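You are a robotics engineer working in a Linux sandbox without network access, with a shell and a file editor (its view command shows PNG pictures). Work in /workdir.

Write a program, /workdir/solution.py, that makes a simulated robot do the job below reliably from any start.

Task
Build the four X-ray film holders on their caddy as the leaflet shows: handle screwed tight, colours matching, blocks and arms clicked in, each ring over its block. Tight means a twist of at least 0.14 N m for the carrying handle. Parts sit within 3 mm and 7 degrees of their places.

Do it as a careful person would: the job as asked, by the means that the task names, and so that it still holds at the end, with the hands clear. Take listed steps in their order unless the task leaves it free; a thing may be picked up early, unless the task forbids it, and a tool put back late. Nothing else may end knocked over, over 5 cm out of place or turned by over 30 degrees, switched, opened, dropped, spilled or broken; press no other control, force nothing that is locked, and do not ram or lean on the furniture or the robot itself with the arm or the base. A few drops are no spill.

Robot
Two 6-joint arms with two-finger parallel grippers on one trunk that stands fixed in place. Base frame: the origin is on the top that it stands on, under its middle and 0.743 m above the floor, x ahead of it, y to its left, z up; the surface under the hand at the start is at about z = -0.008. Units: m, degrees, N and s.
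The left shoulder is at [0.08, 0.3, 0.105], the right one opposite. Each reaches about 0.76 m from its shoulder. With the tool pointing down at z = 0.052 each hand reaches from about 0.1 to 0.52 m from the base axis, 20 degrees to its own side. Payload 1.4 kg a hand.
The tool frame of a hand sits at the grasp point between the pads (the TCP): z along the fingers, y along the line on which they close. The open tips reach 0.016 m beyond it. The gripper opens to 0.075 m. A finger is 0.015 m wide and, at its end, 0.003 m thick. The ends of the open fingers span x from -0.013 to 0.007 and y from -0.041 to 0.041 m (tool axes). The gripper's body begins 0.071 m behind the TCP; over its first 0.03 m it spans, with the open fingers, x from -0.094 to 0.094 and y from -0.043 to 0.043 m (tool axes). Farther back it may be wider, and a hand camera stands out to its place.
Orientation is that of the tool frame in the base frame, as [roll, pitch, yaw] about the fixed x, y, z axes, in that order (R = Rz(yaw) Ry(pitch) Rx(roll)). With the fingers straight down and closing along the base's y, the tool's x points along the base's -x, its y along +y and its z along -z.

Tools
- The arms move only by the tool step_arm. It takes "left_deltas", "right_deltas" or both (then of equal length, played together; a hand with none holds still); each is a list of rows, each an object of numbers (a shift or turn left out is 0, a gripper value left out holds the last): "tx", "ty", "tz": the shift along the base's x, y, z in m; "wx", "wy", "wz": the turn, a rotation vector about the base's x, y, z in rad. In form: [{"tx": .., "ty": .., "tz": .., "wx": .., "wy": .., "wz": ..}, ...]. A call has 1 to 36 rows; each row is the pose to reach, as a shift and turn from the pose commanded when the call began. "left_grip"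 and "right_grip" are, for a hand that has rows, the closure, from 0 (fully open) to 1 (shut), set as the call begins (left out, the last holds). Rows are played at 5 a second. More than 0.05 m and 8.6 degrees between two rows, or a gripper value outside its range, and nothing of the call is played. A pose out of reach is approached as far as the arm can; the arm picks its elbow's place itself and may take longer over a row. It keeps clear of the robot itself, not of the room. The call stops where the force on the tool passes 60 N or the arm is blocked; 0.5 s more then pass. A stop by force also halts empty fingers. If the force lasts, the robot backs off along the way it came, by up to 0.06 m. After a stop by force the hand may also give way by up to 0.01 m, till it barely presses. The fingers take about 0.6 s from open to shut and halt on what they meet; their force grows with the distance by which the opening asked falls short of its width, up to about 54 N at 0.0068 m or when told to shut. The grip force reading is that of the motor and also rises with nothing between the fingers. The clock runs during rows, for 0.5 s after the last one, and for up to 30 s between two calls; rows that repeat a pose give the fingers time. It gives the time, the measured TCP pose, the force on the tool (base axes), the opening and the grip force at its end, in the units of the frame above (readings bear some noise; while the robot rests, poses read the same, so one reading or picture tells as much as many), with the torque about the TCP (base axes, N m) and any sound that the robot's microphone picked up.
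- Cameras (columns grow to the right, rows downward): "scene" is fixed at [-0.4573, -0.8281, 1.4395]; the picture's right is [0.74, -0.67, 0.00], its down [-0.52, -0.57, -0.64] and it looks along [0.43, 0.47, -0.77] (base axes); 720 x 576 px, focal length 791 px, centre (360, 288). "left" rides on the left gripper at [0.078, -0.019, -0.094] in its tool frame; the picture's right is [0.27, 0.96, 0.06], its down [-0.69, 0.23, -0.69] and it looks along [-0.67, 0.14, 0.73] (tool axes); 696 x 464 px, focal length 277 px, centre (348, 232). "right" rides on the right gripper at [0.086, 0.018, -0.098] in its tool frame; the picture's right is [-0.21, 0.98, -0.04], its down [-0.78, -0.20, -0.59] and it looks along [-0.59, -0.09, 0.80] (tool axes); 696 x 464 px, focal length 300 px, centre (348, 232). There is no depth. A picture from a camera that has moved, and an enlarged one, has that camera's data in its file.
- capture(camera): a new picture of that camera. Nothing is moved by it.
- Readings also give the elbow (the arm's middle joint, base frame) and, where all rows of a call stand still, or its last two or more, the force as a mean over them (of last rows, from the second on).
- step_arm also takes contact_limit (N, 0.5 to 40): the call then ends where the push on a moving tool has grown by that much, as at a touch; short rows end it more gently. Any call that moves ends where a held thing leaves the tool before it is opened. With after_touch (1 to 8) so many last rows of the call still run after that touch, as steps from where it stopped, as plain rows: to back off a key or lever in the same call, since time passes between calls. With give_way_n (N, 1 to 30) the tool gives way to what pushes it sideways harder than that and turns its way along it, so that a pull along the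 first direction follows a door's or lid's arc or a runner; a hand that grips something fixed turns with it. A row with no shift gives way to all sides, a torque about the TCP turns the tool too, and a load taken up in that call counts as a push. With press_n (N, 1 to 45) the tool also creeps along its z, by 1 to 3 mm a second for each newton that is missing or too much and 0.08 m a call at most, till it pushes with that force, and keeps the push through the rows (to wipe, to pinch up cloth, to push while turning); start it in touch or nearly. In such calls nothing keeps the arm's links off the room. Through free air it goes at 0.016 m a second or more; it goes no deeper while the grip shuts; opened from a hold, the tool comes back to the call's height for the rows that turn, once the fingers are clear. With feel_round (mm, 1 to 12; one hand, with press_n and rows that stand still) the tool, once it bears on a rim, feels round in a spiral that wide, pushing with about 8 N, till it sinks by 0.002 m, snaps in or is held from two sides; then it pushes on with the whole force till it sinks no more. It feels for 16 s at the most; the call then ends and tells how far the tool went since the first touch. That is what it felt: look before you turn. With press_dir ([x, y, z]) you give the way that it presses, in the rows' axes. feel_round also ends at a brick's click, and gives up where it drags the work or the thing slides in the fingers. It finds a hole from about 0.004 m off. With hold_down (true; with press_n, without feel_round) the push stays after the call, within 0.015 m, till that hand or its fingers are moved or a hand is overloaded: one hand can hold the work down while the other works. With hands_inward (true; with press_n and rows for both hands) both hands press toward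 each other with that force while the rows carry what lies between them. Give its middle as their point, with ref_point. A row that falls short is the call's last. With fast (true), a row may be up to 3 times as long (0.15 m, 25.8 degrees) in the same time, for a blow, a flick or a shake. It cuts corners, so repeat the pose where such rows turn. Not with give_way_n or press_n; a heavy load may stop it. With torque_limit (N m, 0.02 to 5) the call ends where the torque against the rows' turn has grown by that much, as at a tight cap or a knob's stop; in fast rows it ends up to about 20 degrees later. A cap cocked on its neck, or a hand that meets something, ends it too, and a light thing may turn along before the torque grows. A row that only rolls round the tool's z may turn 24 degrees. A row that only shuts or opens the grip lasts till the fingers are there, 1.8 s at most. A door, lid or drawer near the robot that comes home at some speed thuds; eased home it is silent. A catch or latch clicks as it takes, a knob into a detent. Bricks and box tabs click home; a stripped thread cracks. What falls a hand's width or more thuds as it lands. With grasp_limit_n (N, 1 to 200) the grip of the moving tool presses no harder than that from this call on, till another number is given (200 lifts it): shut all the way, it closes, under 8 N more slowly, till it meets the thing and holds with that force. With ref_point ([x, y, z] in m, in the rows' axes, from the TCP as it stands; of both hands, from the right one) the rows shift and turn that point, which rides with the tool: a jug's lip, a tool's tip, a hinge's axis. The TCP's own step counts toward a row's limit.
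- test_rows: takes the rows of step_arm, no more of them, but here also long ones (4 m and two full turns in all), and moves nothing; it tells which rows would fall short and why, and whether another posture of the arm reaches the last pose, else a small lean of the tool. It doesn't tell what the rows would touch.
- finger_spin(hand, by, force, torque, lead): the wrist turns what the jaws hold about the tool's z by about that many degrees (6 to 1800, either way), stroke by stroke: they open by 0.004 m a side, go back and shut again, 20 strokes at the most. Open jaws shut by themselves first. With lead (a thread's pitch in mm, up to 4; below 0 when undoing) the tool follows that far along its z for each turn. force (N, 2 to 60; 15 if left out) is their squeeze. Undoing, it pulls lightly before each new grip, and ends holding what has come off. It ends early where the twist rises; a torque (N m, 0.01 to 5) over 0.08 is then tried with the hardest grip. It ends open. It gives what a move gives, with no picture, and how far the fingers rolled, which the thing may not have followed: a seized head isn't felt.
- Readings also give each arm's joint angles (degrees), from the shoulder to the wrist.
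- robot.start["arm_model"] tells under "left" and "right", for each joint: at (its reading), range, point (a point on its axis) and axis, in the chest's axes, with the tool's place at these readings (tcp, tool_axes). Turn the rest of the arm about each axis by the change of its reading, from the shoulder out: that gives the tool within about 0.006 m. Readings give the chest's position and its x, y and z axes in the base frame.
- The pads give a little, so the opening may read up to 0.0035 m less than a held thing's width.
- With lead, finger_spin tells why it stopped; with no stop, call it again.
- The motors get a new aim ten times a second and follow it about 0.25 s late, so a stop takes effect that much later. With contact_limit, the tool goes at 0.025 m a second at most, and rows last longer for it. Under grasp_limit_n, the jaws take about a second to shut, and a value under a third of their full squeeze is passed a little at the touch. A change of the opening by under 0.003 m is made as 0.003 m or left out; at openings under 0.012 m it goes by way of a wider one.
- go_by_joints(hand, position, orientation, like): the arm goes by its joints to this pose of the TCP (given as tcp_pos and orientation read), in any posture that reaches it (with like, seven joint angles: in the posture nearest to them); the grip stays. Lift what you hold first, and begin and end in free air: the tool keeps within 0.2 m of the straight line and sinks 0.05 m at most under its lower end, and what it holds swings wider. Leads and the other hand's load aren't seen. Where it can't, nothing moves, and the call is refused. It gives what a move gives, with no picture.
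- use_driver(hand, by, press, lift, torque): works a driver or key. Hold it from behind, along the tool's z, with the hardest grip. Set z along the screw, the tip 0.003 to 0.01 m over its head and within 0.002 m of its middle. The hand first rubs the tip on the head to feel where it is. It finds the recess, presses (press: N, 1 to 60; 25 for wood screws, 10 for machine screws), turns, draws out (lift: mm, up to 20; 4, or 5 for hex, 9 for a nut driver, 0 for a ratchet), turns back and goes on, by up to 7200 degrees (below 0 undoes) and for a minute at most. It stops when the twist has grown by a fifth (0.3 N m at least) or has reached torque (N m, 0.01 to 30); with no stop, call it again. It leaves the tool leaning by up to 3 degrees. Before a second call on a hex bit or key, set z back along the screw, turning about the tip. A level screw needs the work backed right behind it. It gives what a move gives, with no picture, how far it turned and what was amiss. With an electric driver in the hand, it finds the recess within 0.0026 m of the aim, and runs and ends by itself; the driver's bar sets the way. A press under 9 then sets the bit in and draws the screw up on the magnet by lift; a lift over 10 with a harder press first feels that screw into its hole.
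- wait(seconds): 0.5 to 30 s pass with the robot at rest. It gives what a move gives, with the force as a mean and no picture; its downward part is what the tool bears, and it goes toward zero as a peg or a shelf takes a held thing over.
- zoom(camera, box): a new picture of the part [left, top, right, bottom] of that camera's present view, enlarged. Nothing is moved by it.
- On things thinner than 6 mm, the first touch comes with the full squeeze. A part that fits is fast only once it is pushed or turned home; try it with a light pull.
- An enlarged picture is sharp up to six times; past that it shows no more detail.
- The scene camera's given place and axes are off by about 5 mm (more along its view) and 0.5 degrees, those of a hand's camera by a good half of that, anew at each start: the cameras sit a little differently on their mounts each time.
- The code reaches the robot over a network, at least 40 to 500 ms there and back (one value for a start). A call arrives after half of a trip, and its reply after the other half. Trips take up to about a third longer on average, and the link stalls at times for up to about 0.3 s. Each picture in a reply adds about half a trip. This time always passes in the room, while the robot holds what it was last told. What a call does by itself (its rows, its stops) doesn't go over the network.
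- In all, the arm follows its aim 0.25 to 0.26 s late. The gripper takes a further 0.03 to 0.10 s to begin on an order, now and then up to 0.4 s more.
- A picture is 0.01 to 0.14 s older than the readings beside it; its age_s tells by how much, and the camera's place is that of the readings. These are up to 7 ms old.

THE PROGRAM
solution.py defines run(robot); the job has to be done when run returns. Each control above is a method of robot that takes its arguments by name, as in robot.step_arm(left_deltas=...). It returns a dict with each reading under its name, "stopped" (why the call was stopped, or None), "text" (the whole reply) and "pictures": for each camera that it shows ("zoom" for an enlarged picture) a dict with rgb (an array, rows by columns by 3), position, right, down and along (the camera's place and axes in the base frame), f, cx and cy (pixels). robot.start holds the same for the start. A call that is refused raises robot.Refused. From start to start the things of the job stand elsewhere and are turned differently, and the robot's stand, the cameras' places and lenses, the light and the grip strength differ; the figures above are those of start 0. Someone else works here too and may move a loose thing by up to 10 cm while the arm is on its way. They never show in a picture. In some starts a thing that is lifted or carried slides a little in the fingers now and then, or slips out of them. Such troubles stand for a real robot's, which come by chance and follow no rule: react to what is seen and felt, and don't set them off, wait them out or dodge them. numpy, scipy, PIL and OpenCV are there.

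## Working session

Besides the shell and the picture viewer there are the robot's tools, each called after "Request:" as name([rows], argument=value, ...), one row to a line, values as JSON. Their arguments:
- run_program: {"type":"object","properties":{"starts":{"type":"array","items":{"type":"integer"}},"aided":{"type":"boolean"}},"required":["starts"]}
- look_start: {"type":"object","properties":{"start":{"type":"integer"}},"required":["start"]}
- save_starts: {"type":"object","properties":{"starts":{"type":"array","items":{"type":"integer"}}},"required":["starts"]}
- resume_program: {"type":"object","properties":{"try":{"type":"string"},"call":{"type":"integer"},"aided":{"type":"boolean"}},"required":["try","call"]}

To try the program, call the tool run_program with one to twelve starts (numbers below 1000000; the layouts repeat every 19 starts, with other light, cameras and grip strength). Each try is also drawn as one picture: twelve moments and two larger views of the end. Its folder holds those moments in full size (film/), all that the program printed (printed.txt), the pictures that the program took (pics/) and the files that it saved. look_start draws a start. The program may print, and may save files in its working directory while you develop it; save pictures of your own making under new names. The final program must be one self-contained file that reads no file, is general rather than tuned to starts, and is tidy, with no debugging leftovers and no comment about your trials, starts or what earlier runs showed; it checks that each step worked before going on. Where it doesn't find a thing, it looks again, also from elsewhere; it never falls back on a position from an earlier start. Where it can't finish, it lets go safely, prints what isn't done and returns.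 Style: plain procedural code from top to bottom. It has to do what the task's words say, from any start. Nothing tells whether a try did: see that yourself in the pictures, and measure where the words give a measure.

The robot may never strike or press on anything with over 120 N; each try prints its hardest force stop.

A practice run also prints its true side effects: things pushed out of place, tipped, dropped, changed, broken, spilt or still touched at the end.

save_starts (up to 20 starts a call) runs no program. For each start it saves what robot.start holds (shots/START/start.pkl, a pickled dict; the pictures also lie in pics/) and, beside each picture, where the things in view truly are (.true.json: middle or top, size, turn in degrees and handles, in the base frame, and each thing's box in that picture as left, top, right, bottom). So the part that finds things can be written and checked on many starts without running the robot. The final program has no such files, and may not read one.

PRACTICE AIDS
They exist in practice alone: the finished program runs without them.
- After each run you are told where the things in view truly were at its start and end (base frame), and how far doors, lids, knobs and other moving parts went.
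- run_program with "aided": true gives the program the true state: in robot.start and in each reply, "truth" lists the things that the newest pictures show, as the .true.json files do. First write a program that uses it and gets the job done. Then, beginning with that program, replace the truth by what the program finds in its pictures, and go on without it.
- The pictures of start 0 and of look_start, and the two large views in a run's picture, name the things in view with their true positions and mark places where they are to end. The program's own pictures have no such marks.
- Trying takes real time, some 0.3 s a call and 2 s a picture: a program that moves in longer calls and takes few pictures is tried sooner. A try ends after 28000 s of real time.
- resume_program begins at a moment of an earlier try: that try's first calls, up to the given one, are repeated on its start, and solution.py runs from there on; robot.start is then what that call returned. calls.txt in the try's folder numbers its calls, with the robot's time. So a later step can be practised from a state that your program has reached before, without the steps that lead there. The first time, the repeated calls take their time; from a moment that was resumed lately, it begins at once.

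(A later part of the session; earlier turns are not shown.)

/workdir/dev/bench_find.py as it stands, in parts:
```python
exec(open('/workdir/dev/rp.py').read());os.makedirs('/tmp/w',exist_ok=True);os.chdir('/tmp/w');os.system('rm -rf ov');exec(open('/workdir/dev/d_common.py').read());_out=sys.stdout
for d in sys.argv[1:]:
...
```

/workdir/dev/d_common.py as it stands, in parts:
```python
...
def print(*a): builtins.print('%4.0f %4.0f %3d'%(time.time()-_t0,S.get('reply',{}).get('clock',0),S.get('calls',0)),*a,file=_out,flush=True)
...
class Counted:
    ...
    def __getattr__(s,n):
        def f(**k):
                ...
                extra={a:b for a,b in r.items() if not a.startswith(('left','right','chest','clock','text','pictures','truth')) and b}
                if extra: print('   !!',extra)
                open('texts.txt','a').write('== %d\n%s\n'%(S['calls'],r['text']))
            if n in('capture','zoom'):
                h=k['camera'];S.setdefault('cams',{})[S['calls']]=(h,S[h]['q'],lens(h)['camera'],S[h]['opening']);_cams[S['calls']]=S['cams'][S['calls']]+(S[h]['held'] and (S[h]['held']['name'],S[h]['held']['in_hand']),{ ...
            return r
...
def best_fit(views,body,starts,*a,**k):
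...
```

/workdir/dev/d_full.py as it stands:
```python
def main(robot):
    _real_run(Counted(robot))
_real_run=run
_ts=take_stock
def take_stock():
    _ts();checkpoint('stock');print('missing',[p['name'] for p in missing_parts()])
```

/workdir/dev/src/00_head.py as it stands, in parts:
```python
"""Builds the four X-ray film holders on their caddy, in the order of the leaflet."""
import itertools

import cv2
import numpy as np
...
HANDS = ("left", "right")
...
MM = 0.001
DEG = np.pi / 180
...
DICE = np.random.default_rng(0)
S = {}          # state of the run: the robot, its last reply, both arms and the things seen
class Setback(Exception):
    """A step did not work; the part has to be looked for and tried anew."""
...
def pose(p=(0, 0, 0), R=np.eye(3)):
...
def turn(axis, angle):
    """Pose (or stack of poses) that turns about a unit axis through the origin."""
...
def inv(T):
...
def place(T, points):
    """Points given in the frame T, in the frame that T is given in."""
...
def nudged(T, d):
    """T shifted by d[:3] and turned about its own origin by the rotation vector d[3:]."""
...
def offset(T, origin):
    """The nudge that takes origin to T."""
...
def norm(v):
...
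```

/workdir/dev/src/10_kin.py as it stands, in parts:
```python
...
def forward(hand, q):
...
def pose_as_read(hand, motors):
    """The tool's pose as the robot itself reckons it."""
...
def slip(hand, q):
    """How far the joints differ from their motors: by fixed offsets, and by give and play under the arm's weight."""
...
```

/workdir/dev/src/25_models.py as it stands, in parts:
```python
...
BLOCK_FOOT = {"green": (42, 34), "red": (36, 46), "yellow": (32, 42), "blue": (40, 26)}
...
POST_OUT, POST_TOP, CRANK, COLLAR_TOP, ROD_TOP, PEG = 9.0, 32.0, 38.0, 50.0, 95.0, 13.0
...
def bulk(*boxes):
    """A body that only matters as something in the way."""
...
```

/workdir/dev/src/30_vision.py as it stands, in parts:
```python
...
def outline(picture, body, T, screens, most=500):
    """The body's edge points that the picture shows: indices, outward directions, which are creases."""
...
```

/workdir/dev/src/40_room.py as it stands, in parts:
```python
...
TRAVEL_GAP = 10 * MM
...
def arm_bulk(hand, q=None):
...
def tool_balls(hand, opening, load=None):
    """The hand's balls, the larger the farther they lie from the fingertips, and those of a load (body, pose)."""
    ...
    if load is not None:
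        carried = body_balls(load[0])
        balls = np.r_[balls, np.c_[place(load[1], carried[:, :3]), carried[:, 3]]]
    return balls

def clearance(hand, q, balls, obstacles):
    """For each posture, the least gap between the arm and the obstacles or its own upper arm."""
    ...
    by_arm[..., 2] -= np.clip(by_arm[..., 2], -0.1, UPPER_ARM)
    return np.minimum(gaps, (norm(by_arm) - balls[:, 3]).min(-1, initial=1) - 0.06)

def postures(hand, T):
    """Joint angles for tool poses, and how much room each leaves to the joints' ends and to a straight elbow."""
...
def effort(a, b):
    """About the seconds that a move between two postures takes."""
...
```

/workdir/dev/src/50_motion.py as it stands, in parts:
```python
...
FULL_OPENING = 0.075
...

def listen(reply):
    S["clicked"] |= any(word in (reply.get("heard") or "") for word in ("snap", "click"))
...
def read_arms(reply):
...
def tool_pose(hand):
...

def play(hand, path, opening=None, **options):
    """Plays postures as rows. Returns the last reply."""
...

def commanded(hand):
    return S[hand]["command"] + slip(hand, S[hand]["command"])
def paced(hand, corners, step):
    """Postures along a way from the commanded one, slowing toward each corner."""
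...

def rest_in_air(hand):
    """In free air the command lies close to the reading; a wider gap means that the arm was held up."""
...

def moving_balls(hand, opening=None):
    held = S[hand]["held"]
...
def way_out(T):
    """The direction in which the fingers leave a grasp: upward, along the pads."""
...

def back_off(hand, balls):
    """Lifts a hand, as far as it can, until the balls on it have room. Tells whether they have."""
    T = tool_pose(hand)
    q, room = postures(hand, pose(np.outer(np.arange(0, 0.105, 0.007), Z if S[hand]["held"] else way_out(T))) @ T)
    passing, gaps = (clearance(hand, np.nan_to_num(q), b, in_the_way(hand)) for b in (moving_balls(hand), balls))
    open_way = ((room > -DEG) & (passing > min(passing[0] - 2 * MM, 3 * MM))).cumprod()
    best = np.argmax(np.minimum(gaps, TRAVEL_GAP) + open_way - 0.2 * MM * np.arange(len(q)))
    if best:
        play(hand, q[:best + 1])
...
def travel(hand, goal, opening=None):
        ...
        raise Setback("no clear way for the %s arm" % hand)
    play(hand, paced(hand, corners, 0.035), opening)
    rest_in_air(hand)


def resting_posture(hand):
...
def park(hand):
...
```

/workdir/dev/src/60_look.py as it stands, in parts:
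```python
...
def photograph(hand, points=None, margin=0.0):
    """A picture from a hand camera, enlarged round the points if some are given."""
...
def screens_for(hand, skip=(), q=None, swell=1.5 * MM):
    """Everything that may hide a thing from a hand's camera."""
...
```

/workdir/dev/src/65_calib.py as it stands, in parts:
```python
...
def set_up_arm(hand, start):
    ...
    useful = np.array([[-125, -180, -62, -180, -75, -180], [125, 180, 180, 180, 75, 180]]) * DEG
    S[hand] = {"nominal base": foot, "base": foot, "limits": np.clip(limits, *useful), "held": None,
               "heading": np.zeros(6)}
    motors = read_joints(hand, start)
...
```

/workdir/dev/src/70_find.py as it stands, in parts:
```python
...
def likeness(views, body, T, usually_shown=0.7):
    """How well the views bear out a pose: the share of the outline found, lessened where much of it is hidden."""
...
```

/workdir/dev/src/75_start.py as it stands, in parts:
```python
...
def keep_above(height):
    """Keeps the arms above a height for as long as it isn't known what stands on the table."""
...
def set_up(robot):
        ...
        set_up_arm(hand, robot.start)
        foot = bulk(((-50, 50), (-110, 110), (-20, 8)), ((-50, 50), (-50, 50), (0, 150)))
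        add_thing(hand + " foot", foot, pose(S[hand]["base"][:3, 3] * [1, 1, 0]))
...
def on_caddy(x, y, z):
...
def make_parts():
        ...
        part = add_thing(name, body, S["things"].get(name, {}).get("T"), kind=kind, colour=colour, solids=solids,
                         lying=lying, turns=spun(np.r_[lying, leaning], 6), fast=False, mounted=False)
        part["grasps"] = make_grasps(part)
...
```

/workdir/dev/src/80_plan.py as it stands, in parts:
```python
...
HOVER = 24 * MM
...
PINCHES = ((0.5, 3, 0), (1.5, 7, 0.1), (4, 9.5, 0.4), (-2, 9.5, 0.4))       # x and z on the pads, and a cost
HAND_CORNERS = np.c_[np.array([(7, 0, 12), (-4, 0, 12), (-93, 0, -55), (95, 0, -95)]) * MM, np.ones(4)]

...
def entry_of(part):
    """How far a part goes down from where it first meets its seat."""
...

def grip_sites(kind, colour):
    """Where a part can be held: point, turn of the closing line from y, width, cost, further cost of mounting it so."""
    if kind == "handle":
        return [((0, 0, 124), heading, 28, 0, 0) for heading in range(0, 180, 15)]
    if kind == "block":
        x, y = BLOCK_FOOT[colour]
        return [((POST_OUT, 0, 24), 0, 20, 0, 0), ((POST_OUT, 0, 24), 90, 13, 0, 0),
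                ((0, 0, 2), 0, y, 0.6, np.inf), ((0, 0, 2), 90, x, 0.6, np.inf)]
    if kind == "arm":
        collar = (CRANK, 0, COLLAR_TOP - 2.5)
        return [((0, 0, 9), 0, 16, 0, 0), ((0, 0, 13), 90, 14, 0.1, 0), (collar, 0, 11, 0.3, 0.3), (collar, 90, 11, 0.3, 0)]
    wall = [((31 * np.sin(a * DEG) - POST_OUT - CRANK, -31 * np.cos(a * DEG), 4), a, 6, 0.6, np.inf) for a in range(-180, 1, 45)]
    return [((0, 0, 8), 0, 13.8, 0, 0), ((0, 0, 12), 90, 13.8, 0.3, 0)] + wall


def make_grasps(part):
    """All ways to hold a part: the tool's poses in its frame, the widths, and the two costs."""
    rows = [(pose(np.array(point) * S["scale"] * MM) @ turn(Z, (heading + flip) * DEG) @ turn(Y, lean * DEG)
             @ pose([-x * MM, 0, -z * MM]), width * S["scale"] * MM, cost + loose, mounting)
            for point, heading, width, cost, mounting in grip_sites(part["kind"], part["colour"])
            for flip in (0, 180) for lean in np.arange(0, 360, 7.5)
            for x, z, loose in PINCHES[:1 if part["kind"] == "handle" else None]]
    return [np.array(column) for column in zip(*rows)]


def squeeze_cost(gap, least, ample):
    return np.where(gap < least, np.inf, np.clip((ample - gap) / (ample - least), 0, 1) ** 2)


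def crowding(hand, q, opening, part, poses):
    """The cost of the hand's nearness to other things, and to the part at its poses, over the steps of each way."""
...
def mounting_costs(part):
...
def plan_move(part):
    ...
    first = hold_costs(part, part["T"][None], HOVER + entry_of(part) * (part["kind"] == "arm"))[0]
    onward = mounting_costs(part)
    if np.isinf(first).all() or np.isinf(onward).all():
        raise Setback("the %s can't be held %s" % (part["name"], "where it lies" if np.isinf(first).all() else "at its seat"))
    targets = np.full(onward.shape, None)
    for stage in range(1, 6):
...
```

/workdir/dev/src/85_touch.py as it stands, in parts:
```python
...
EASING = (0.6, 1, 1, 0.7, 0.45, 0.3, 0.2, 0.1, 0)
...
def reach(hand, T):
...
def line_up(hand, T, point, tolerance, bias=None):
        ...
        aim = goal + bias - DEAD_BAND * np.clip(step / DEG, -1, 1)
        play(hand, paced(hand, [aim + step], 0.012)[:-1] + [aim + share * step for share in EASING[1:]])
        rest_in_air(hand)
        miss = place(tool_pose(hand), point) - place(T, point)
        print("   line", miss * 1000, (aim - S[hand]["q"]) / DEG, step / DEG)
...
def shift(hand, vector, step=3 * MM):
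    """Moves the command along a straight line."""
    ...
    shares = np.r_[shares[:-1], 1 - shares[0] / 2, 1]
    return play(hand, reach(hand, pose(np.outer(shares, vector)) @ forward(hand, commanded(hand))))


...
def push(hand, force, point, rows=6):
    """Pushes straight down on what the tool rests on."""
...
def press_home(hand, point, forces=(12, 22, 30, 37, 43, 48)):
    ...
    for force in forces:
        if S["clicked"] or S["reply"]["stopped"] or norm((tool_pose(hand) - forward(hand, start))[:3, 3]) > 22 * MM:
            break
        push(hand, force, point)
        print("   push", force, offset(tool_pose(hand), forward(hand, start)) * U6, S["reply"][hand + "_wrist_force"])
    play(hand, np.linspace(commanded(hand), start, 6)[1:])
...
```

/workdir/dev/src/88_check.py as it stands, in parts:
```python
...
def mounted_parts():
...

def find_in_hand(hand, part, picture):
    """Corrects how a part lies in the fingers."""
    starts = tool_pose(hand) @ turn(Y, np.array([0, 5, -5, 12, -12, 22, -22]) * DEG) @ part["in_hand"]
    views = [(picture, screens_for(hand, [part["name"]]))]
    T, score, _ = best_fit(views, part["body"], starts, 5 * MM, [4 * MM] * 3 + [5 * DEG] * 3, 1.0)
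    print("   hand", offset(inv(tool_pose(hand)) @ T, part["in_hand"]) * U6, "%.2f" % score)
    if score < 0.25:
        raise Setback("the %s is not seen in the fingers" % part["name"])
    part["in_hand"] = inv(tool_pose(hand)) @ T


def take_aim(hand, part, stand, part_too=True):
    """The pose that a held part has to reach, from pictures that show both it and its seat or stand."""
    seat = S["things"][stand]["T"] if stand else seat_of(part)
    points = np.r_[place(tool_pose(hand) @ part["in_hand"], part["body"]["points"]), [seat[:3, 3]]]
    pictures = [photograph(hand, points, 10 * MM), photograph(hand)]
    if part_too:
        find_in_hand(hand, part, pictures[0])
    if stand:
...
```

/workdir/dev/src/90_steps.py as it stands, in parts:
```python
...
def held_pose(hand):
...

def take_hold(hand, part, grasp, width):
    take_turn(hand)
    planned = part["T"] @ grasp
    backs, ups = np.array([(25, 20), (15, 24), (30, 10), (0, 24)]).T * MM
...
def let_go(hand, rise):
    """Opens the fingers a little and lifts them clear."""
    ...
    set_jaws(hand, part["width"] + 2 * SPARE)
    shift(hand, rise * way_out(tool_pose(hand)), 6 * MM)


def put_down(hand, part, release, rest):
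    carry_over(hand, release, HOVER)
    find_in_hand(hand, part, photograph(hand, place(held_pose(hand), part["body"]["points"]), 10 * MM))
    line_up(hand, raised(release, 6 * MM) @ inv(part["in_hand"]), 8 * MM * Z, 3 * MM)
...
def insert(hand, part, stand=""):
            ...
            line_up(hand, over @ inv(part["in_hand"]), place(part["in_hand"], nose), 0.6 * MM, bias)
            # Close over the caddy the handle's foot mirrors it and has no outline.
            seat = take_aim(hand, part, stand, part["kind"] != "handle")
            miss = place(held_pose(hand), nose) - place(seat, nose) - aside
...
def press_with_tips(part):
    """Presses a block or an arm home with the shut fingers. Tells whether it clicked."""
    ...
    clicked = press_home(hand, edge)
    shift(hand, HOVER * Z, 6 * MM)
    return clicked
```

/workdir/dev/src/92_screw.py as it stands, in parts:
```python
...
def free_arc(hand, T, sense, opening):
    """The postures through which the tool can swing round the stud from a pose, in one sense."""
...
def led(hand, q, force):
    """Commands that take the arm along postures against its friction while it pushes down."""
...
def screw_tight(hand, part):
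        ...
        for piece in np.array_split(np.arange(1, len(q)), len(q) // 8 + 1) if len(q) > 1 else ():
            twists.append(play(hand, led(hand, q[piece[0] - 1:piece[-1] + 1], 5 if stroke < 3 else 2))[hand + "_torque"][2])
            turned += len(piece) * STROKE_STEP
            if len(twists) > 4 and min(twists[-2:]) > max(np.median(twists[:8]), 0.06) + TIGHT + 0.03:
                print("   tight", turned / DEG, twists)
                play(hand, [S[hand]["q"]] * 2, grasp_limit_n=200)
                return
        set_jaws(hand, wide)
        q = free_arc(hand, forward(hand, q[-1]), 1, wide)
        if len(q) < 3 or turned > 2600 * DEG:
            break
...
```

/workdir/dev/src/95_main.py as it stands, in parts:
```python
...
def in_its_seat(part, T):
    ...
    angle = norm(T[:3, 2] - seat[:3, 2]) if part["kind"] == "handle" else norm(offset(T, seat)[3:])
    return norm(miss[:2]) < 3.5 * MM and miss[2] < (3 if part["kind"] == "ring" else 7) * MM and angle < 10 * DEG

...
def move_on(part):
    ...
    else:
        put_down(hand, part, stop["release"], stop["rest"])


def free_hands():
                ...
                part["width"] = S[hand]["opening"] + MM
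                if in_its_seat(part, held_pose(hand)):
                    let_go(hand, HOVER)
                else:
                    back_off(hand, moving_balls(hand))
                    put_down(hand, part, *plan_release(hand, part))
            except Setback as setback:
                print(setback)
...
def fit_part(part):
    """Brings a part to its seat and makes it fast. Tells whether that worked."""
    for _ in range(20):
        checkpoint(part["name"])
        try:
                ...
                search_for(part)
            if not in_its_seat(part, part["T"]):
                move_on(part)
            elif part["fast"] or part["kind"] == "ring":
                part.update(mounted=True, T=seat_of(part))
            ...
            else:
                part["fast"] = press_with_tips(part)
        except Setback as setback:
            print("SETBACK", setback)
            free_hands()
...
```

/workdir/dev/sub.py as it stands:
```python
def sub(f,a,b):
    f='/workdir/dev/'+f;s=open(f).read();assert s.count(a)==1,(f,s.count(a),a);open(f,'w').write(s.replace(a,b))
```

```bash
cd /workdir/dev; cat > d_x.py <<'EOF'
def main(robot):
    set_up(Counted(robot));h='left';R=S['robot']
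    def sym(tag):
        q0=resting_posture(h)+[-.3,.6,.2,-.1,0,0];L=[]
        for s in (1,-1,1,-1):
            play(h,paced(h,[q0+s*4*DEG],0.03));play(h,[q0+s*4*DEG*e for e in (.8,.6,.4,.3,.2,.1,0)]);L.append(S[h]['command']-S[h]['motors'])
        print(tag,np.mean(L,0)/DEG,(L[1]+L[3]-L[0]-L[2])/4/DEG)
    sym('start')
    for k in range(2):
        T=pose_as_read(h,S[h]['motors']+k*.02);t=S['reply']['clock']
        r=R.go_by_joints(hand=h,position=T[:3,3].tolist(),orientation=Rotation.from_matrix(T[:3,:3]).as_euler('xyz',degrees=True).tolist(),like=S['reply'][h+'_joint angles'])
        S[h]['command']=S[h]['motors']+k*.02;read_arms(r);print(r['clock']-t,(S[h]['command']-S[h]['motors'])/DEG,[l for l in r['text'].split('\n') if not l.startswith(('left_','right_','chest','truth'))])
        sym('gbj')
    for k in range(2):
        play(h,[commanded(h)+.03*(1-2*k)],contact_limit=0.5);print(S['reply']['stopped']);sym('stop')
    park(h);out=[];b=tool_balls(h,S[h]['opening']);keep_above(None)
    q=DICE.uniform([-2.2,-.3,-1,-1.5,-1.2,-2],[.5,1.6,1.48,1.53,1.2,2],(400000,6));T=forward(h,q);q=q[(T[:,2,3]<.1)&(T[:,2,3]>0.0)&(T[:,2,2]<-.4)&(T[:,0,3]>.03)][:6000]
    th=S['things'];obs=[[],[(th['left foot']['body'],th['left foot']['T'])],[(th['mast']['body'],th['mast']['T'])],[(th['right foot']['body'],th['right foot']['T'])],arm_bulk('right')]
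    g=np.array([clearance(h,q,b,o) for o in obs]).T
    for k in range(5):
        sel=np.flatnonzero((g[:,k]>-.03)&(g[:,k]<.025)&(g.argmin(1)==k))[:45]
        for i in sel:
            path=np.linspace(S[h]['command'],q[i]-slip(h,q[i]),13)[1:];rows=offset(pose_as_read(h,path),pose_as_read(h,S[h]['command']))
            r=robot.test_rows(left_deltas=[dict(zip(("tx","ty","tz","wx","wy","wz"),row)) for row in rows.tolist()]);out.append((k,q[i],g[i],{a:v for a,v in r.items() if a!='truth'}))
    pickle.dump(out,open('out.pkl','wb'))
EOF
./mk d_x.py
```

```text
(no output)
```

Request:
run_program(starts=[3], aided=true)

```text
start 3: the program ran to its end; ended at 151 s after 275 calls; force stops 0; side effects: none; picture: runs/023_start3/film.png
truly, at the start (base frame, m): blue aiming ring middle [0.351, 0.321, 0.007], turned -96.0 degrees; yellow aiming ring middle [0.399, -0.394, 0.007], turned 78.0 degrees; red aiming ring middle [0.132, 0.17, -0.001], turned 21.0 degrees; green aiming ring middle [0.251, -0.444, 0.004], turned -169.0 degrees; carrying handle middle [0.448, 0.112, 0.064], turned -46.0 degrees; blue bite block middle [0.175, 0.26, 0.004], turned -119.0 degrees; blue aiming arm middle [0.537, 0.318, 0.004], turned 69.0 degrees; yellow bite block middle [0.323, -0.29, 0.016], turned 144.0 degrees; yellow aiming arm middle [0.48, -0.337, 0.006], turned -30.0 degrees; red bite block middle [0.243, -0.275, 0.016], turned 90.0 degrees; red aiming arm middle [0.417, 0.239, 0.007], turned -106.0 degrees; green bite block middle [0.24, 0.07, 0.016], turned -166.0 degrees; green aiming arm middle [0.367, -0.295, 0.006], turned 117.0 degrees; goods tray middle [0.332, -0.394, -0.119], turned -95.0 degrees; film holder work board middle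 [0.36, -0.045, 0.004], turned -95.0 degrees; holder caddy middle [0.362, -0.018, 0.013], turned -95.0 degrees
truly, at the end (base frame, m): blue aiming ring middle [0.351, 0.321, 0.007], turned -96.0 degrees; yellow aiming ring middle [0.399, -0.394, 0.007], turned 78.0 degrees; red aiming ring middle [0.132, 0.17, -0.001], turned 21.0 degrees; green aiming ring middle [0.251, -0.444, 0.004], turned -169.0 degrees; carrying handle middle [0.448, 0.112, 0.064], turned -46.0 degrees; blue bite block middle [0.175, 0.26, 0.004], turned -119.0 degrees; blue aiming arm middle [0.537, 0.318, 0.004], turned 69.0 degrees; yellow bite block middle [0.323, -0.29, 0.016], turned 144.0 degrees; yellow aiming arm middle [0.48, -0.337, 0.006], turned -30.0 degrees; red bite block middle [0.243, -0.275, 0.016], turned 90.0 degrees; red aiming arm middle [0.417, 0.239, 0.007], turned -106.0 degrees; green bite block middle [0.24, 0.07, 0.016], turned -166.0 degrees; green aiming arm middle [0.367, -0.295, 0.006], turned 117.0 degrees; goods tray middle [0.332, -0.394, -0.119], turned -95.0 degrees
```

```bash
cd /workdir/runs/023_start3; cut -c1-260 log.txt; python3 - <<'EOF'
import pickle,numpy as np,re
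o=pickle.load(open('out.pkl','rb'));seen=set()
for k,q,g,r in o:
    key=re.sub(r'[-0-9., ]+','N',r['text'])[:90]
    if key not in seen and len(seen)<4: seen.add(key);print(r['text'][:400],list(r))
for k in range(5):
    print(k,' '.join('%d%s'%(g[k]*1000,'X' if 'meet' in r['text'] else '?' if 'short' in r['text'] and 'row 12' in r['text'] else '') for kk,q,g,r in sorted(o,key=lambda e:e[2][k]) if kk==k))
EOF
```

```text
  20   25  12 start [-0.07 -0.06 -0.21  0.07  0.02 -0.1 ] [0.31 0.7  0.56 0.24 0.41 0.29]
  21   26  13 0.9000000000000021 [ 0.03 -0.03  0.06 -0.02  0.16  0.02] ['clock: 26.1']
  34   42  21 gbj [ 0.04 -0.01  0.   -0.05 -0.03 -0.05] [0.27 0.75 0.45 0.35 0.47 0.29]
  35   43  22 1.0 [0.27 0.72 0.33 0.36 0.39 0.26] ['clock: 42.7']
  49   58  30 gbj [-0.04  0.   -0.07  0.01 -0.08 -0.2 ] [0.23 0.74 0.68 0.26 0.47 0.19]
  50   58  31    !! {'stopped': "stopped in row 1 (left hand): the force on the tool changed by as much as was asked; the commanded pose now lies on the row's line, as far along as the tool got", 'stopped in row 1 (left hand)': "the force on the tool changed b
  50   59  31 stopped in row 1 (left hand): the force on the tool changed by as much as was asked; the commanded pose now lies on the row's line, as far along as the tool got
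  64   75  39 stop [ 0.34 -1.45  1.33 -0.9  -0.54  0.53] [0.28 0.77 0.54 0.2  0.36 0.33]
  65   75  40    !! {'stopped': "stopped in row 1 (left hand): the force on the tool changed by as much as was asked; the commanded pose now lies on the row's line, as far along as the tool got", 'stopped in row 1 (left hand)': "the force on the tool changed b
  65   76  40 stopped in row 1 (left hand): the force on the tool changed by as much as was asked; the commanded pose now lies on the row's line, as far along as the tool got
  80   92  48 stop [-0.09 -0.35 -0.18  0.21  0.03 -0.18] [0.27 0.95 0.18 0.48 0.34 0.3 ]
every row is in reach ['stopped', 'text', 'every row is in reach', 'pictures']
left hand would fall short: row 9, 10, 11, 12 (row 9: joint 6 at its end (1 is at the shoulder); short by 0.018 m and 154.0 degrees; another posture of the arm reaches the last pose) ['stopped', 'text', 'left hand would fall short', 'pictures']
left hand would fall short: row 12 (row 12: the arm would meet the robot's body; short by 0.009 m and 3.0 degrees; no clear posture reaches the last pose from here) ['stopped', 'text', 'left hand would fall short', 'pictures']
left hand would fall short: row 12 (row 12: the arm would meet the other arm; short by 0.025 m and 4.0 degrees; no clear posture reaches the last pose from here) ['stopped', 'text', 'left hand would fall short', 'pictures']
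0 -27 -26X -25X -19 -16 -16 -15 -15 -13 -11 -9 -9 -8 -7 -6 -6 -6 -6 -5 -5 -5X -3 -2 0 0 2 3 4 4 5 5 9 10 10 10 13 15 15 16X 17 18 18 18 19 19
1 -26X -20X 5 7 7 11 13 14 15 15 15 15 15 16 16 17 18 18 19 19 19 20 20 20 20 21 21 21? 21 22 22 22 22 22 22 22 23 23 23 24 24 24 24 24 24
2 -29X -28 -27? -26X -24X -21X -20 -20X -19 -18 -15 -14X -14X -12 -10X -9X -4 -3 -3 -3 -3 -2 -1X -1 0 0 4 5 7 10 12 13 14 15 18 18 20 21 21 22 23 23 23 23 24
3 -29X -28X -25X -25? -23X -23X -17X -17X -17X -16 -16 -15X -15X -14X -13X -9X -9X -9 -7 -7 -6X -4 -4X 0 0X 0 2 6? 7 9 10X 16X 16 16 18 18 18 18 19? 20 21 21X 21 21 22
4 -29X -27 -26X -26X -25X -23X -23 -22X -21 -21X -20X -18X -17X -16X -15 -15 -15 -14X -12 -11 -11 -10 -10 -8 -5X -4X -3 -3 -1 -1 0 1 5 5 6 6 13 14 18 19 19 21 23 23 23
```

```bash
cd /workdir/dev; python3 mont.py /tmp/m.png 3 0.6 $(./pic 022_start17 91 92) ../runs/022_start17/film/03*; ./rec 022_start17 93 112
```

```text
93 [-4.1 1.3 16. -0.22 -0.06 0.02] 0.0238 58.9
94 [-1.4 0.4 19. -0.09 0.03 0.01] 0.0238 59.4
95 [ 9.8 3.8 16.5 -0.29 0.29 -0.01] 0.0242 58.7
96 [ 9.8 2.8 9.6 -0.13 -0.13 0.11] 0.0341 5.5
97 [-0.4 3.2 -1.9 -0.05 -0.01 -0.03] 0.033 0.1
98 [ 1.2 -2.5 0.4 -0.1 0.02 -0.01] 0.033 0.0
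99 [ 0.4 0.4 -1.9 -0.03 -0.05 0. ] 0.033 0.1
100 [ 0.1 -3.1 1.9 -0.01 0.07 0.05] 0.033 0.0
101 [ 1. 1.1 -1.6 -0.02 -0.06 -0.05] 0.033 0.1
102 [-3.5 3.8 -3.5 0.04 -0.04 0.05] 0.033 0.1
103 [-0.5 2.3 -1.4 0.02 0.04 -0.01] 0.033 0.1
104 [ 0.9 -3.9 2.3 0.02 -0.07 0.05] 0.033 0.0
105 [ 1.7 2.1 -1.9 -0.02 0. -0.06] 0.033 0.0
106 [ 0.6 -0.6 -0.5 0.01 0.06 0.01] 0.033 0.0
107 [-0.9 0.8 0.9 0.06 -0.07 -0.04] 0.033 0.0
108 [ 2. 0.4 1.6 -0.07 0.08 0.01] 0.033 0.1
109 [-3.6 -0.3 -1.8 -0.02 0. 0.04] 0.033 0.1
110 [ 3.8 0.2 2.8 -0.05 0.07 0.01] 0.033 0.1
111 [-4.3 0.2 -3.1 -0.08 -0.05 0.03] 0.033 0.0
112 [ 2.3 -0.7 1.9 0.06 -0.06 -0.03] 0.033 0.0
```

View /tmp/m.png

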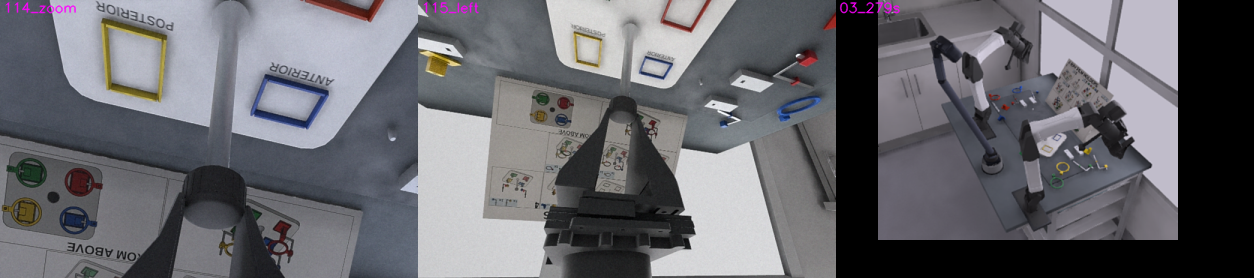

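```bash
cd /workdir/dev; cat > /tmp/e.py <<'EOF'
exec(open('sub.py').read())
def cut(f,a,b,new):
    f='/workdir/dev/'+f;s=open(f).read();i=s.index(a);j=s.index(b,i) if b else len(s);open(f,'w').write(s[:i]+new+s[j:])
open('sub.py','a').write('''def cut(f,a,b,new):
    f='/workdir/dev/'+f;s=open(f).read();i=s.index(a);j=s.index(b,i) if b else len(s);open(f,'w').write(s[:i]+new+s[j:])
''')
M='src/50_motion.py'
cut(M,'TRAIL =','def listen','\n\n')
cut(M,'def play(','def commanded','''def hold_still(hand):
    """Sets the command to where the arm is. Rows count from the command, so it has to be known."""
    arm, reply = S[hand], S["reply"]
    arm["command"] = arm["motors"]
    try:
        read_arms(S["robot"].go_by_joints(hand=hand, position=reply[hand + "_tcp_pos"],
                                          orientation=reply[hand + "_orientation"], like=reply[hand + "_joint angles"]))
        arm["adrift"] = bool(S["reply"]["stopped"])
    except S["robot"].Refused:
        arm["adrift"] = True


def play(hand, path, opening=None, **options):
    """Plays postures as rows. Tells whether they were played to their end."""
    arm = S[hand]
    path = np.array(path)
    path = np.r_[[arm["command"]], np.clip(path - slip(hand, path - slip(hand, path)), *arm["ends"])]
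    moves = offset(pose_as_read(hand, path[1:]), pose_as_read(hand, path[:-1]))
    splits = np.maximum(norm(moves[:, :3]) / 0.045, norm(moves[:, 3:]) / (8.2 * DEG)).astype(int)
    path = np.concatenate([np.linspace(a, b, n + 2 + (n > 1))[1:] for a, b, n in zip(path, path[1:], splits)])
    if opening is not None:
        options[hand + "_grip"] = float(np.clip(1 - opening / FULL_OPENING, 0, 1))
    for first in range(0, len(path), 36):
        piece = path[first:first + 36]
        rows = offset(pose_as_read(hand, piece), pose_as_read(hand, arm["command"]))
        for step in np.diff(np.r_[[arm["command"]], piece], axis=0):
            arm["heading"] = np.clip(arm["heading"] + step / (0.5 * DEG), -1, 1)
        options[hand + "_deltas"] = [dict(zip(("tx", "ty", "tz", "wx", "wy", "wz"), row)) for row in rows.tolist()]
        read_arms(S["robot"].step_arm(**options))
        arm["command"] = piece[-1]
        if S["reply"]["stopped"] or re.search(r"out of reach.*\\b%d \\(row" % len(piece), S["reply"]["text"]):
            hold_still(hand)
            return False
    return True


''')
cut(M,'def rest_in_air','def moving_balls','''def play_in_air(hand, path, opening=None):
    """Plays postures on which the arm is to touch nothing, so that the joints keep close behind their commands."""
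    played = play(hand, path, opening)
    behind = (S[hand]["command"] - S[hand]["motors"]) / DEG
    if S[hand]["adrift"] or np.abs(behind).max() > 4 or behind[1] + behind[2] > 3.4:
        played &= S[hand]["adrift"]
        hold_still(hand)
    if not played:
        raise Setback("the %s arm did not get where it was sent" % hand)


''')
sub(M,'''    play(hand, paced(hand, corners, 0.035), opening)
    rest_in_air(hand)
''','''    play_in_air(hand, paced(hand, corners, 0.035), opening)
''')
sub(M,'''def back_off(hand, balls):
    """Lifts a hand, as far as it can, until the balls on it have room. Tells whether they have."""
    T = tool_pose(hand)
    q, room = postures(hand, pose(np.outer(np.arange(0, 0.105, 0.007), Z if S[hand]["held"] else way_out(T))) @ T)
''','''def back_off(hand, balls, least=0.0):
    """Lifts a hand, as far as it can, by the least height or until the balls on it have room. Tells whether they have."""
    T, heights = tool_pose(hand), np.arange(0, least + 5 * MM if least else 0.105, 6 * MM)
    q, room = postures(hand, pose(np.outer(heights, Z if S[hand]["held"] else way_out(T))) @ T)
''')
sub(M,'''    best = np.argmax(np.minimum(gaps, TRAVEL_GAP) + open_way - 0.2 * MM * np.arange(len(q)))
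''','''    best = np.argmax(open_way + (heights if least else np.minimum(gaps, TRAVEL_GAP) - 0.03 * heights))
''')
sub(M,'passing > min(passing[0] - 2 * MM, 3 * MM)','passing > min(passing[0] - 3 * MM, 0)')
sub('src/00_head.py','import itertools\n','import itertools\nimport re\n')
sub('src/65_calib.py','''"held": None,
               "heading": np.zeros(6)}''','''"held": None,
               "ends": limits + [[0.3 * DEG], [-0.3 * DEG]], "heading": np.zeros(6), "adrift": True}''')
sub('src/75_start.py','foot = bulk(((-50, 50), (-110, 110), (-20, 8)), ((-50, 50), (-50, 50), (0, 150)))','foot = bulk(((-50, 50), (-110, 110), (-20, 8)), ((-52, 52), (-55, 55), (0, 155)))')
sub('src/40_room.py','initial=1) - 0.06)','initial=1) - 0.05)')
sub('src/40_room.py','carried[:, 3]]]','carried[:, 3] + 5 * MM]]')
T='src/85_touch.py'
sub(T,'''        play(hand, paced(hand, [aim + step], 0.012)[:-1] + [aim + share * step for share in EASING[1:]])
        rest_in_air(hand)
''','''        play_in_air(hand, paced(hand, [aim + step], 0.012)[:-1] + [aim + share * step for share in EASING[1:]])
''')
sub(T,'''    return play(hand, reach(hand, pose(np.outer(shares, vector)) @ forward(hand, commanded(hand))))
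''','''    if not play(hand, reach(hand, pose(np.outer(shares, vector)) @ forward(hand, commanded(hand)))):
        raise Setback("the %s arm did not get where it was sent" % hand)
''')
sub(T,'''        if S["clicked"] or S["reply"]["stopped"] or norm((tool_pose(hand) - forward(hand, start))[:3, 3]) > 22 * MM:
            break
        push(hand, force, point)
''','''        if S["clicked"] or norm((tool_pose(hand) - forward(hand, start))[:3, 3]) > 22 * MM or not push(hand, force, point):
            break
''')
# planner
P='src/80_plan.py'
cut(P,'def grip_sites','def squeeze_cost','''def grip_sites(kind, colour):
    """Where a part can be held: point, turn of the closing line from y, width, cost, further cost of mounting it so."""
    along_x, along_y, along_z = turn(Z, 90 * DEG), pose(), turn(X, 90 * DEG)
    if kind == "handle":
        return [((0, 0, KNOB), turn(Z, heading * DEG), 28, 0, 0) for heading in range(0, 180, 15)]
    if kind == "block":
        x, y = BLOCK_FOOT[colour]
        return [((POST_OUT, 0, 24), along_y, 20, 0, 0), ((POST_OUT, 0, 24), along_x, 13, 0, 0),
                ((0, 0, 2), along_y, y, 0.6, np.inf), ((0, 0, 2), along_x, x, 0.6, np.inf),
                ((POST_OUT, 0, POST_TOP / 2), along_z, POST_TOP, 0.3, np.inf)]
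    if kind == "arm":
        collar = (CRANK, 0, COLLAR_TOP - 2.5)
        return [((0, 0, 9), along_y, 16, 0, 0), ((0, 0, 13), along_x, 14, 0.1, 0), (collar, along_y, 11, 0.3, 0.3),
                (collar, along_x, 11, 0.3, 0), ((21, 0, 2.5), along_z, 5, 0.7, np.inf)]
    wall = [((31 * np.sin(a) - POST_OUT - CRANK, -31 * np.cos(a), 4), turn(Z, a), 6, 0.6, np.inf)
            for a in np.arange(-180, 1, 45) * DEG]
    return [((0, 0, 8), along_y, 13.8, 0, 0), ((0, 0, 12), along_x, 13.8, 0.3, 0)] + wall


def make_grasps(part):
    """All ways to hold a part: the tool's poses in its frame, the widths, and the two costs."""
    rows = [(pose(np.array(point) * S["scale"] * MM) @ closing @ turn(Z, flip * DEG) @ turn(Y, lean * DEG)
             @ pose([-x * MM, 0, -z * MM]), width * S["scale"] * MM, cost + loose, mounting)
            for point, closing, width, cost, mounting in grip_sites(part["kind"], part["colour"])
            for flip in (0, 180) for lean in np.arange(0, 360, 7.5)
            for x, z, loose in ([(KNOB_PINCH[0], KNOB_PINCH[2], 0.0)] if part["kind"] == "handle" else PINCHES)]
    return [np.array(column) for column in zip(*rows)]


''')
sub(P,'HAND_CORNERS =','KNOB, KNOB_PINCH = 124, np.array([-2, 0, -3])\nHAND_CORNERS =')
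sub(P,'''    onward = mounting_costs(part)
''','''    onward = mounting_costs(part)
    for hand, grasp in part["failures"]:
        first[HANDS.index(hand)] += 0.2 + np.exp(-(norm(offset(part["grasps"][0], grasp)[:, 3:]) / (20 * DEG)) ** 2)
''')
sub('src/75_start.py','fast=False, mounted=False)','fast=False, mounted=False, failures=[])')
C='src/88_check.py'
cut(C,'def find_in_hand','def take_aim','''def find_in_hand(hand, part, picture):
    """Corrects how a part lies in the fingers, between which it may have slid and turned."""
    T, body = held_pose(hand), part["body"]
    views = [(picture, screens_for(hand, [part["name"]]))]
    for count in (2, 40, 60):
        slides = DICE.normal(size=(count, 6)) * [5 * MM, 0, 6 * MM, 0, DEG * count / 5, 0]
        starts = [T, *(tool_pose(hand) @ nudged(pose(), slides) @ part["in_hand"])]
        T, score, _ = best_fit(views, body, starts, 5 * MM, [4 * MM] * 3 + [5 * DEG] * 3, 0.5)
        share = likeness(views, body, T, 0.25)
        if share > 0.85:
            break
    print("   hand", offset(inv(tool_pose(hand)) @ T, part["in_hand"]) * U6, "%.2f %.2f" % (score, share), count)
    if share < 0.5:
        raise Setback("the %s is not seen in the fingers" % part["name"])
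    part["in_hand"] = inv(tool_pose(hand)) @ T


''')
sub(C,'pictures = [photograph(hand, points, 10 * MM)','pictures = [photograph(hand, points, 14 * MM)')
Q='src/90_steps.py'
sub(Q,'    shift(hand, rise * way_out(tool_pose(hand)), 6 * MM)\n','    back_off(hand, moving_balls(hand), rise)\n')
sub(Q,'part["body"]["points"]), 10 * MM))','part["body"]["points"]), 14 * MM))')
sub(Q,'''            # Close over the caddy the handle's foot mirrors it and has no outline.
            seat = take_aim(hand, part, stand, part["kind"] != "handle")''','''            # This low, the handle's foot mirrors the caddy and a block merges with its pocket.
            seat = take_aim(hand, part, stand, part["kind"] in ("arm", "ring"))''')
sub(Q,'''    shift(hand, HOVER * Z, 6 * MM)
    return clicked''','''    back_off(hand, moving_balls(hand), HOVER)
    return clicked''')
W='src/92_screw.py'
sub(W,'''            twists.append(play(hand, led(hand, q[piece[0] - 1:piece[-1] + 1], 5 if stroke < 3 else 2))[hand + "_torque"][2])
''','''            if not play(hand, led(hand, q[piece[0] - 1:piece[-1] + 1], 5 if stroke < 3 else 2)):
                q = q[:effort(q, S[hand]["q"]).argmin() + 1]
                break
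            twists.append(S["reply"][hand + "_torque"][2])
''')
sub(W,'''        q = free_arc(hand, forward(hand, q[-1]), 1, wide)
''','''        T = pose(place(on_caddy(0, 0, KNOB), 1.5 * MM * Z), forward(hand, q[-1])[:3, :3]) @ pose(-KNOB_PINCH * MM)
        q = free_arc(hand, T, 1, wide)
''')
sub(W,'turned / DEG, twists)\n                play','round(turned / DEG), np.median(twists[:8]), twists[-5:])\n                play')
N='src/95_main.py'
sub(N,'''    take_hold(hand, part, grasp, width)
    shift(hand, (HOVER + entry_of(part) * (part["kind"] == "arm")) * Z, 6 * MM)
''','''    part["failures"].append((hand, grasp))
    take_hold(hand, part, grasp, width)
    shift(hand, (HOVER + entry_of(part) * (part["kind"] == "arm")) * Z, 6 * MM)
''')
sub(N,'''        put_down(hand, part, stop["release"], stop["rest"])
''','''        put_down(hand, part, stop["release"], stop["rest"])
    part["failures"].pop()
''')
sub(N,'''                if in_its_seat(part, held_pose(hand)):
                    let_go(hand, HOVER)
                else:
                    back_off(hand, moving_balls(hand))
''','''                if in_its_seat(part, held_pose(hand)):
                    part["fast"] = S["clicked"] and part["kind"] != "handle"
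                    let_go(hand, HOVER)
                else:
                    back_off(hand, moving_balls(hand), HOVER)
''')
sub(N,'miss[2] < (3 if part["kind"] == "ring" else 7) * MM','miss[2] < (7 if part["kind"] == "handle" else 3.5) * MM')
sub(N,'''    for _ in range(20):
        checkpoint''','''    presses = 0
    for _ in range(20):
        checkpoint''')
sub(N,'''            if not in_its_seat(part, part["T"]):
                move_on(part)
''','''            if not in_its_seat(part, part["T"]) or presses == 2 and not part["fast"]:
                presses = 0
                move_on(part)
''')
sub(N,'''                part["fast"] = press_with_tips(part)
''','''                part["fast"] = press_with_tips(part)
                presses += 1
''')
s=open('d_common.py').read()
s=s.replace("if extra: print('   !!',extra)","if extra: print('   !!',str(extra)[:110])\n                if 'out of reach' in r['text']: print('   !!',r['text'].split('the arm can:')[1][:110])")
s=s.replace("            if n in('capture','zoom'):\n","            if n=='go_by_joints': print('   sync',k['hand'])\n            if n in('capture','zoom'):\n                if r.get('heard'): print('   !! heard in picture call',r['heard'])\n")
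open('d_common.py','w').write(s)
EOF
python3 /tmp/e.py; ./mk d_full.py; ./lg 022_start12 | cut -c1-100 | sed -n '14,200p' | grep -v ' in \['
```

```text
 507 236 yellow block
 507 236 plan right w13 lean +14>+15 SEAT [0.0 0.3|0.0 0.0]
 576 270 blue block
 576 270 plan left w13 lean +6>+23 tbl(20,12,t12) [0.1 6.8|0.0 0.0]
 616 285 plan left w13 lean +36>-35 tbl(21,20,t25) [0.2 3.0|0.1 0.0]
 655 301 plan left w13 lean +0>-0 SEAT [0.0 0.0|0.0 0.0]
 658 303 SETBACK the blue block lies otherwise than it did
 658 303 plan left w13 lean +0>-0 SEAT [0.0 0.0|0.0 0.0]
 772 360 yellow arm
 812 379 plan right w11 lean +7>+8 SEAT [0.3 0.3|0.1 0.3]
 870 407 seat [ 0.12 0.03 -0.63 -0.03 -0.01 -0.25]
 870 407 blue arm
 870 407 plan left w11 lean -25>-18 tbl(12,2,t0) [0.7 8.5|0.5 0.3]
 975 451 plan left w11 lean +7>+7 SEAT [0.3 0.3|0.1 0.3]
1030 477 seat [-0.13 0.04 0.15 0.07 0.15 -0.31]
1030 477 green arm
1030 477 plan right w11 lean +33>+15 SEAT [0.4 0.6|0.0 0.3]
1078 500 seat [ 0.51 0.04 -0.35 -0.08 -0.01 0.03]
1078 500 red arm
1168 538 plan left w11 lean +0>+0 SEAT [0.3 0.3|0.1 0.3]
1177 541 SETBACK no clear way for the left arm
1177 541 plan left w11 lean +0>+0 SEAT [0.3 0.3|0.1 0.3]
1220 561 seat [ 0.09 0.9 -0.47 0.14 0.73 0.28]
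1220 561 yellow ring
1220 561 plan right w14 lean +17>+22 SEAT [0.1 0.3|0.1 0.1]
1268 585 seat [-0.85 0.01 0.76 -2.77 0.03 -0.93]
1268 585 blue ring
1268 585 plan left w14 lean +5>+15 tbl(25,27,t0) [0.1 3.1|0.1 0.1]
1304 600 plan left w14 lean +23>+22 SEAT [0.5 0.4|0.1 0.1]
1361 625 seat [-0.14 0.53 0.85 2.96 0.09 0.24]
1361 625 green ring
1361 625 plan right w14 lean +15>+15 SEAT [0.1 0.3|0.1 0.2]
1411 648 seat [-0.13 0.29 0.52 -2.57 -0.06 0.37]
1411 648 red ring
1411 648 plan left w14 lean -30>-37 SEAT [1.2 0.4|0.8 0.2]
1467 673 seat [0.56 1.43 0.34 2.39 0.18 0.4 ]
```

```bash
cd /workdir/dev; cat >> d_full.py <<'EOF'
_fh=free_hands;_sb=[]
def free_hands():
    _sb.append((S['reply']['clock'],len(mounted_parts())))
    same=[t for t,n in _sb if n==_sb[-1][1]]
    if len(same)>7 or same[-1]-same[0]>450: raise RuntimeError('dev stop')
    _fh()
EOF
./mk d_full.py
```

```text
(no output)
```

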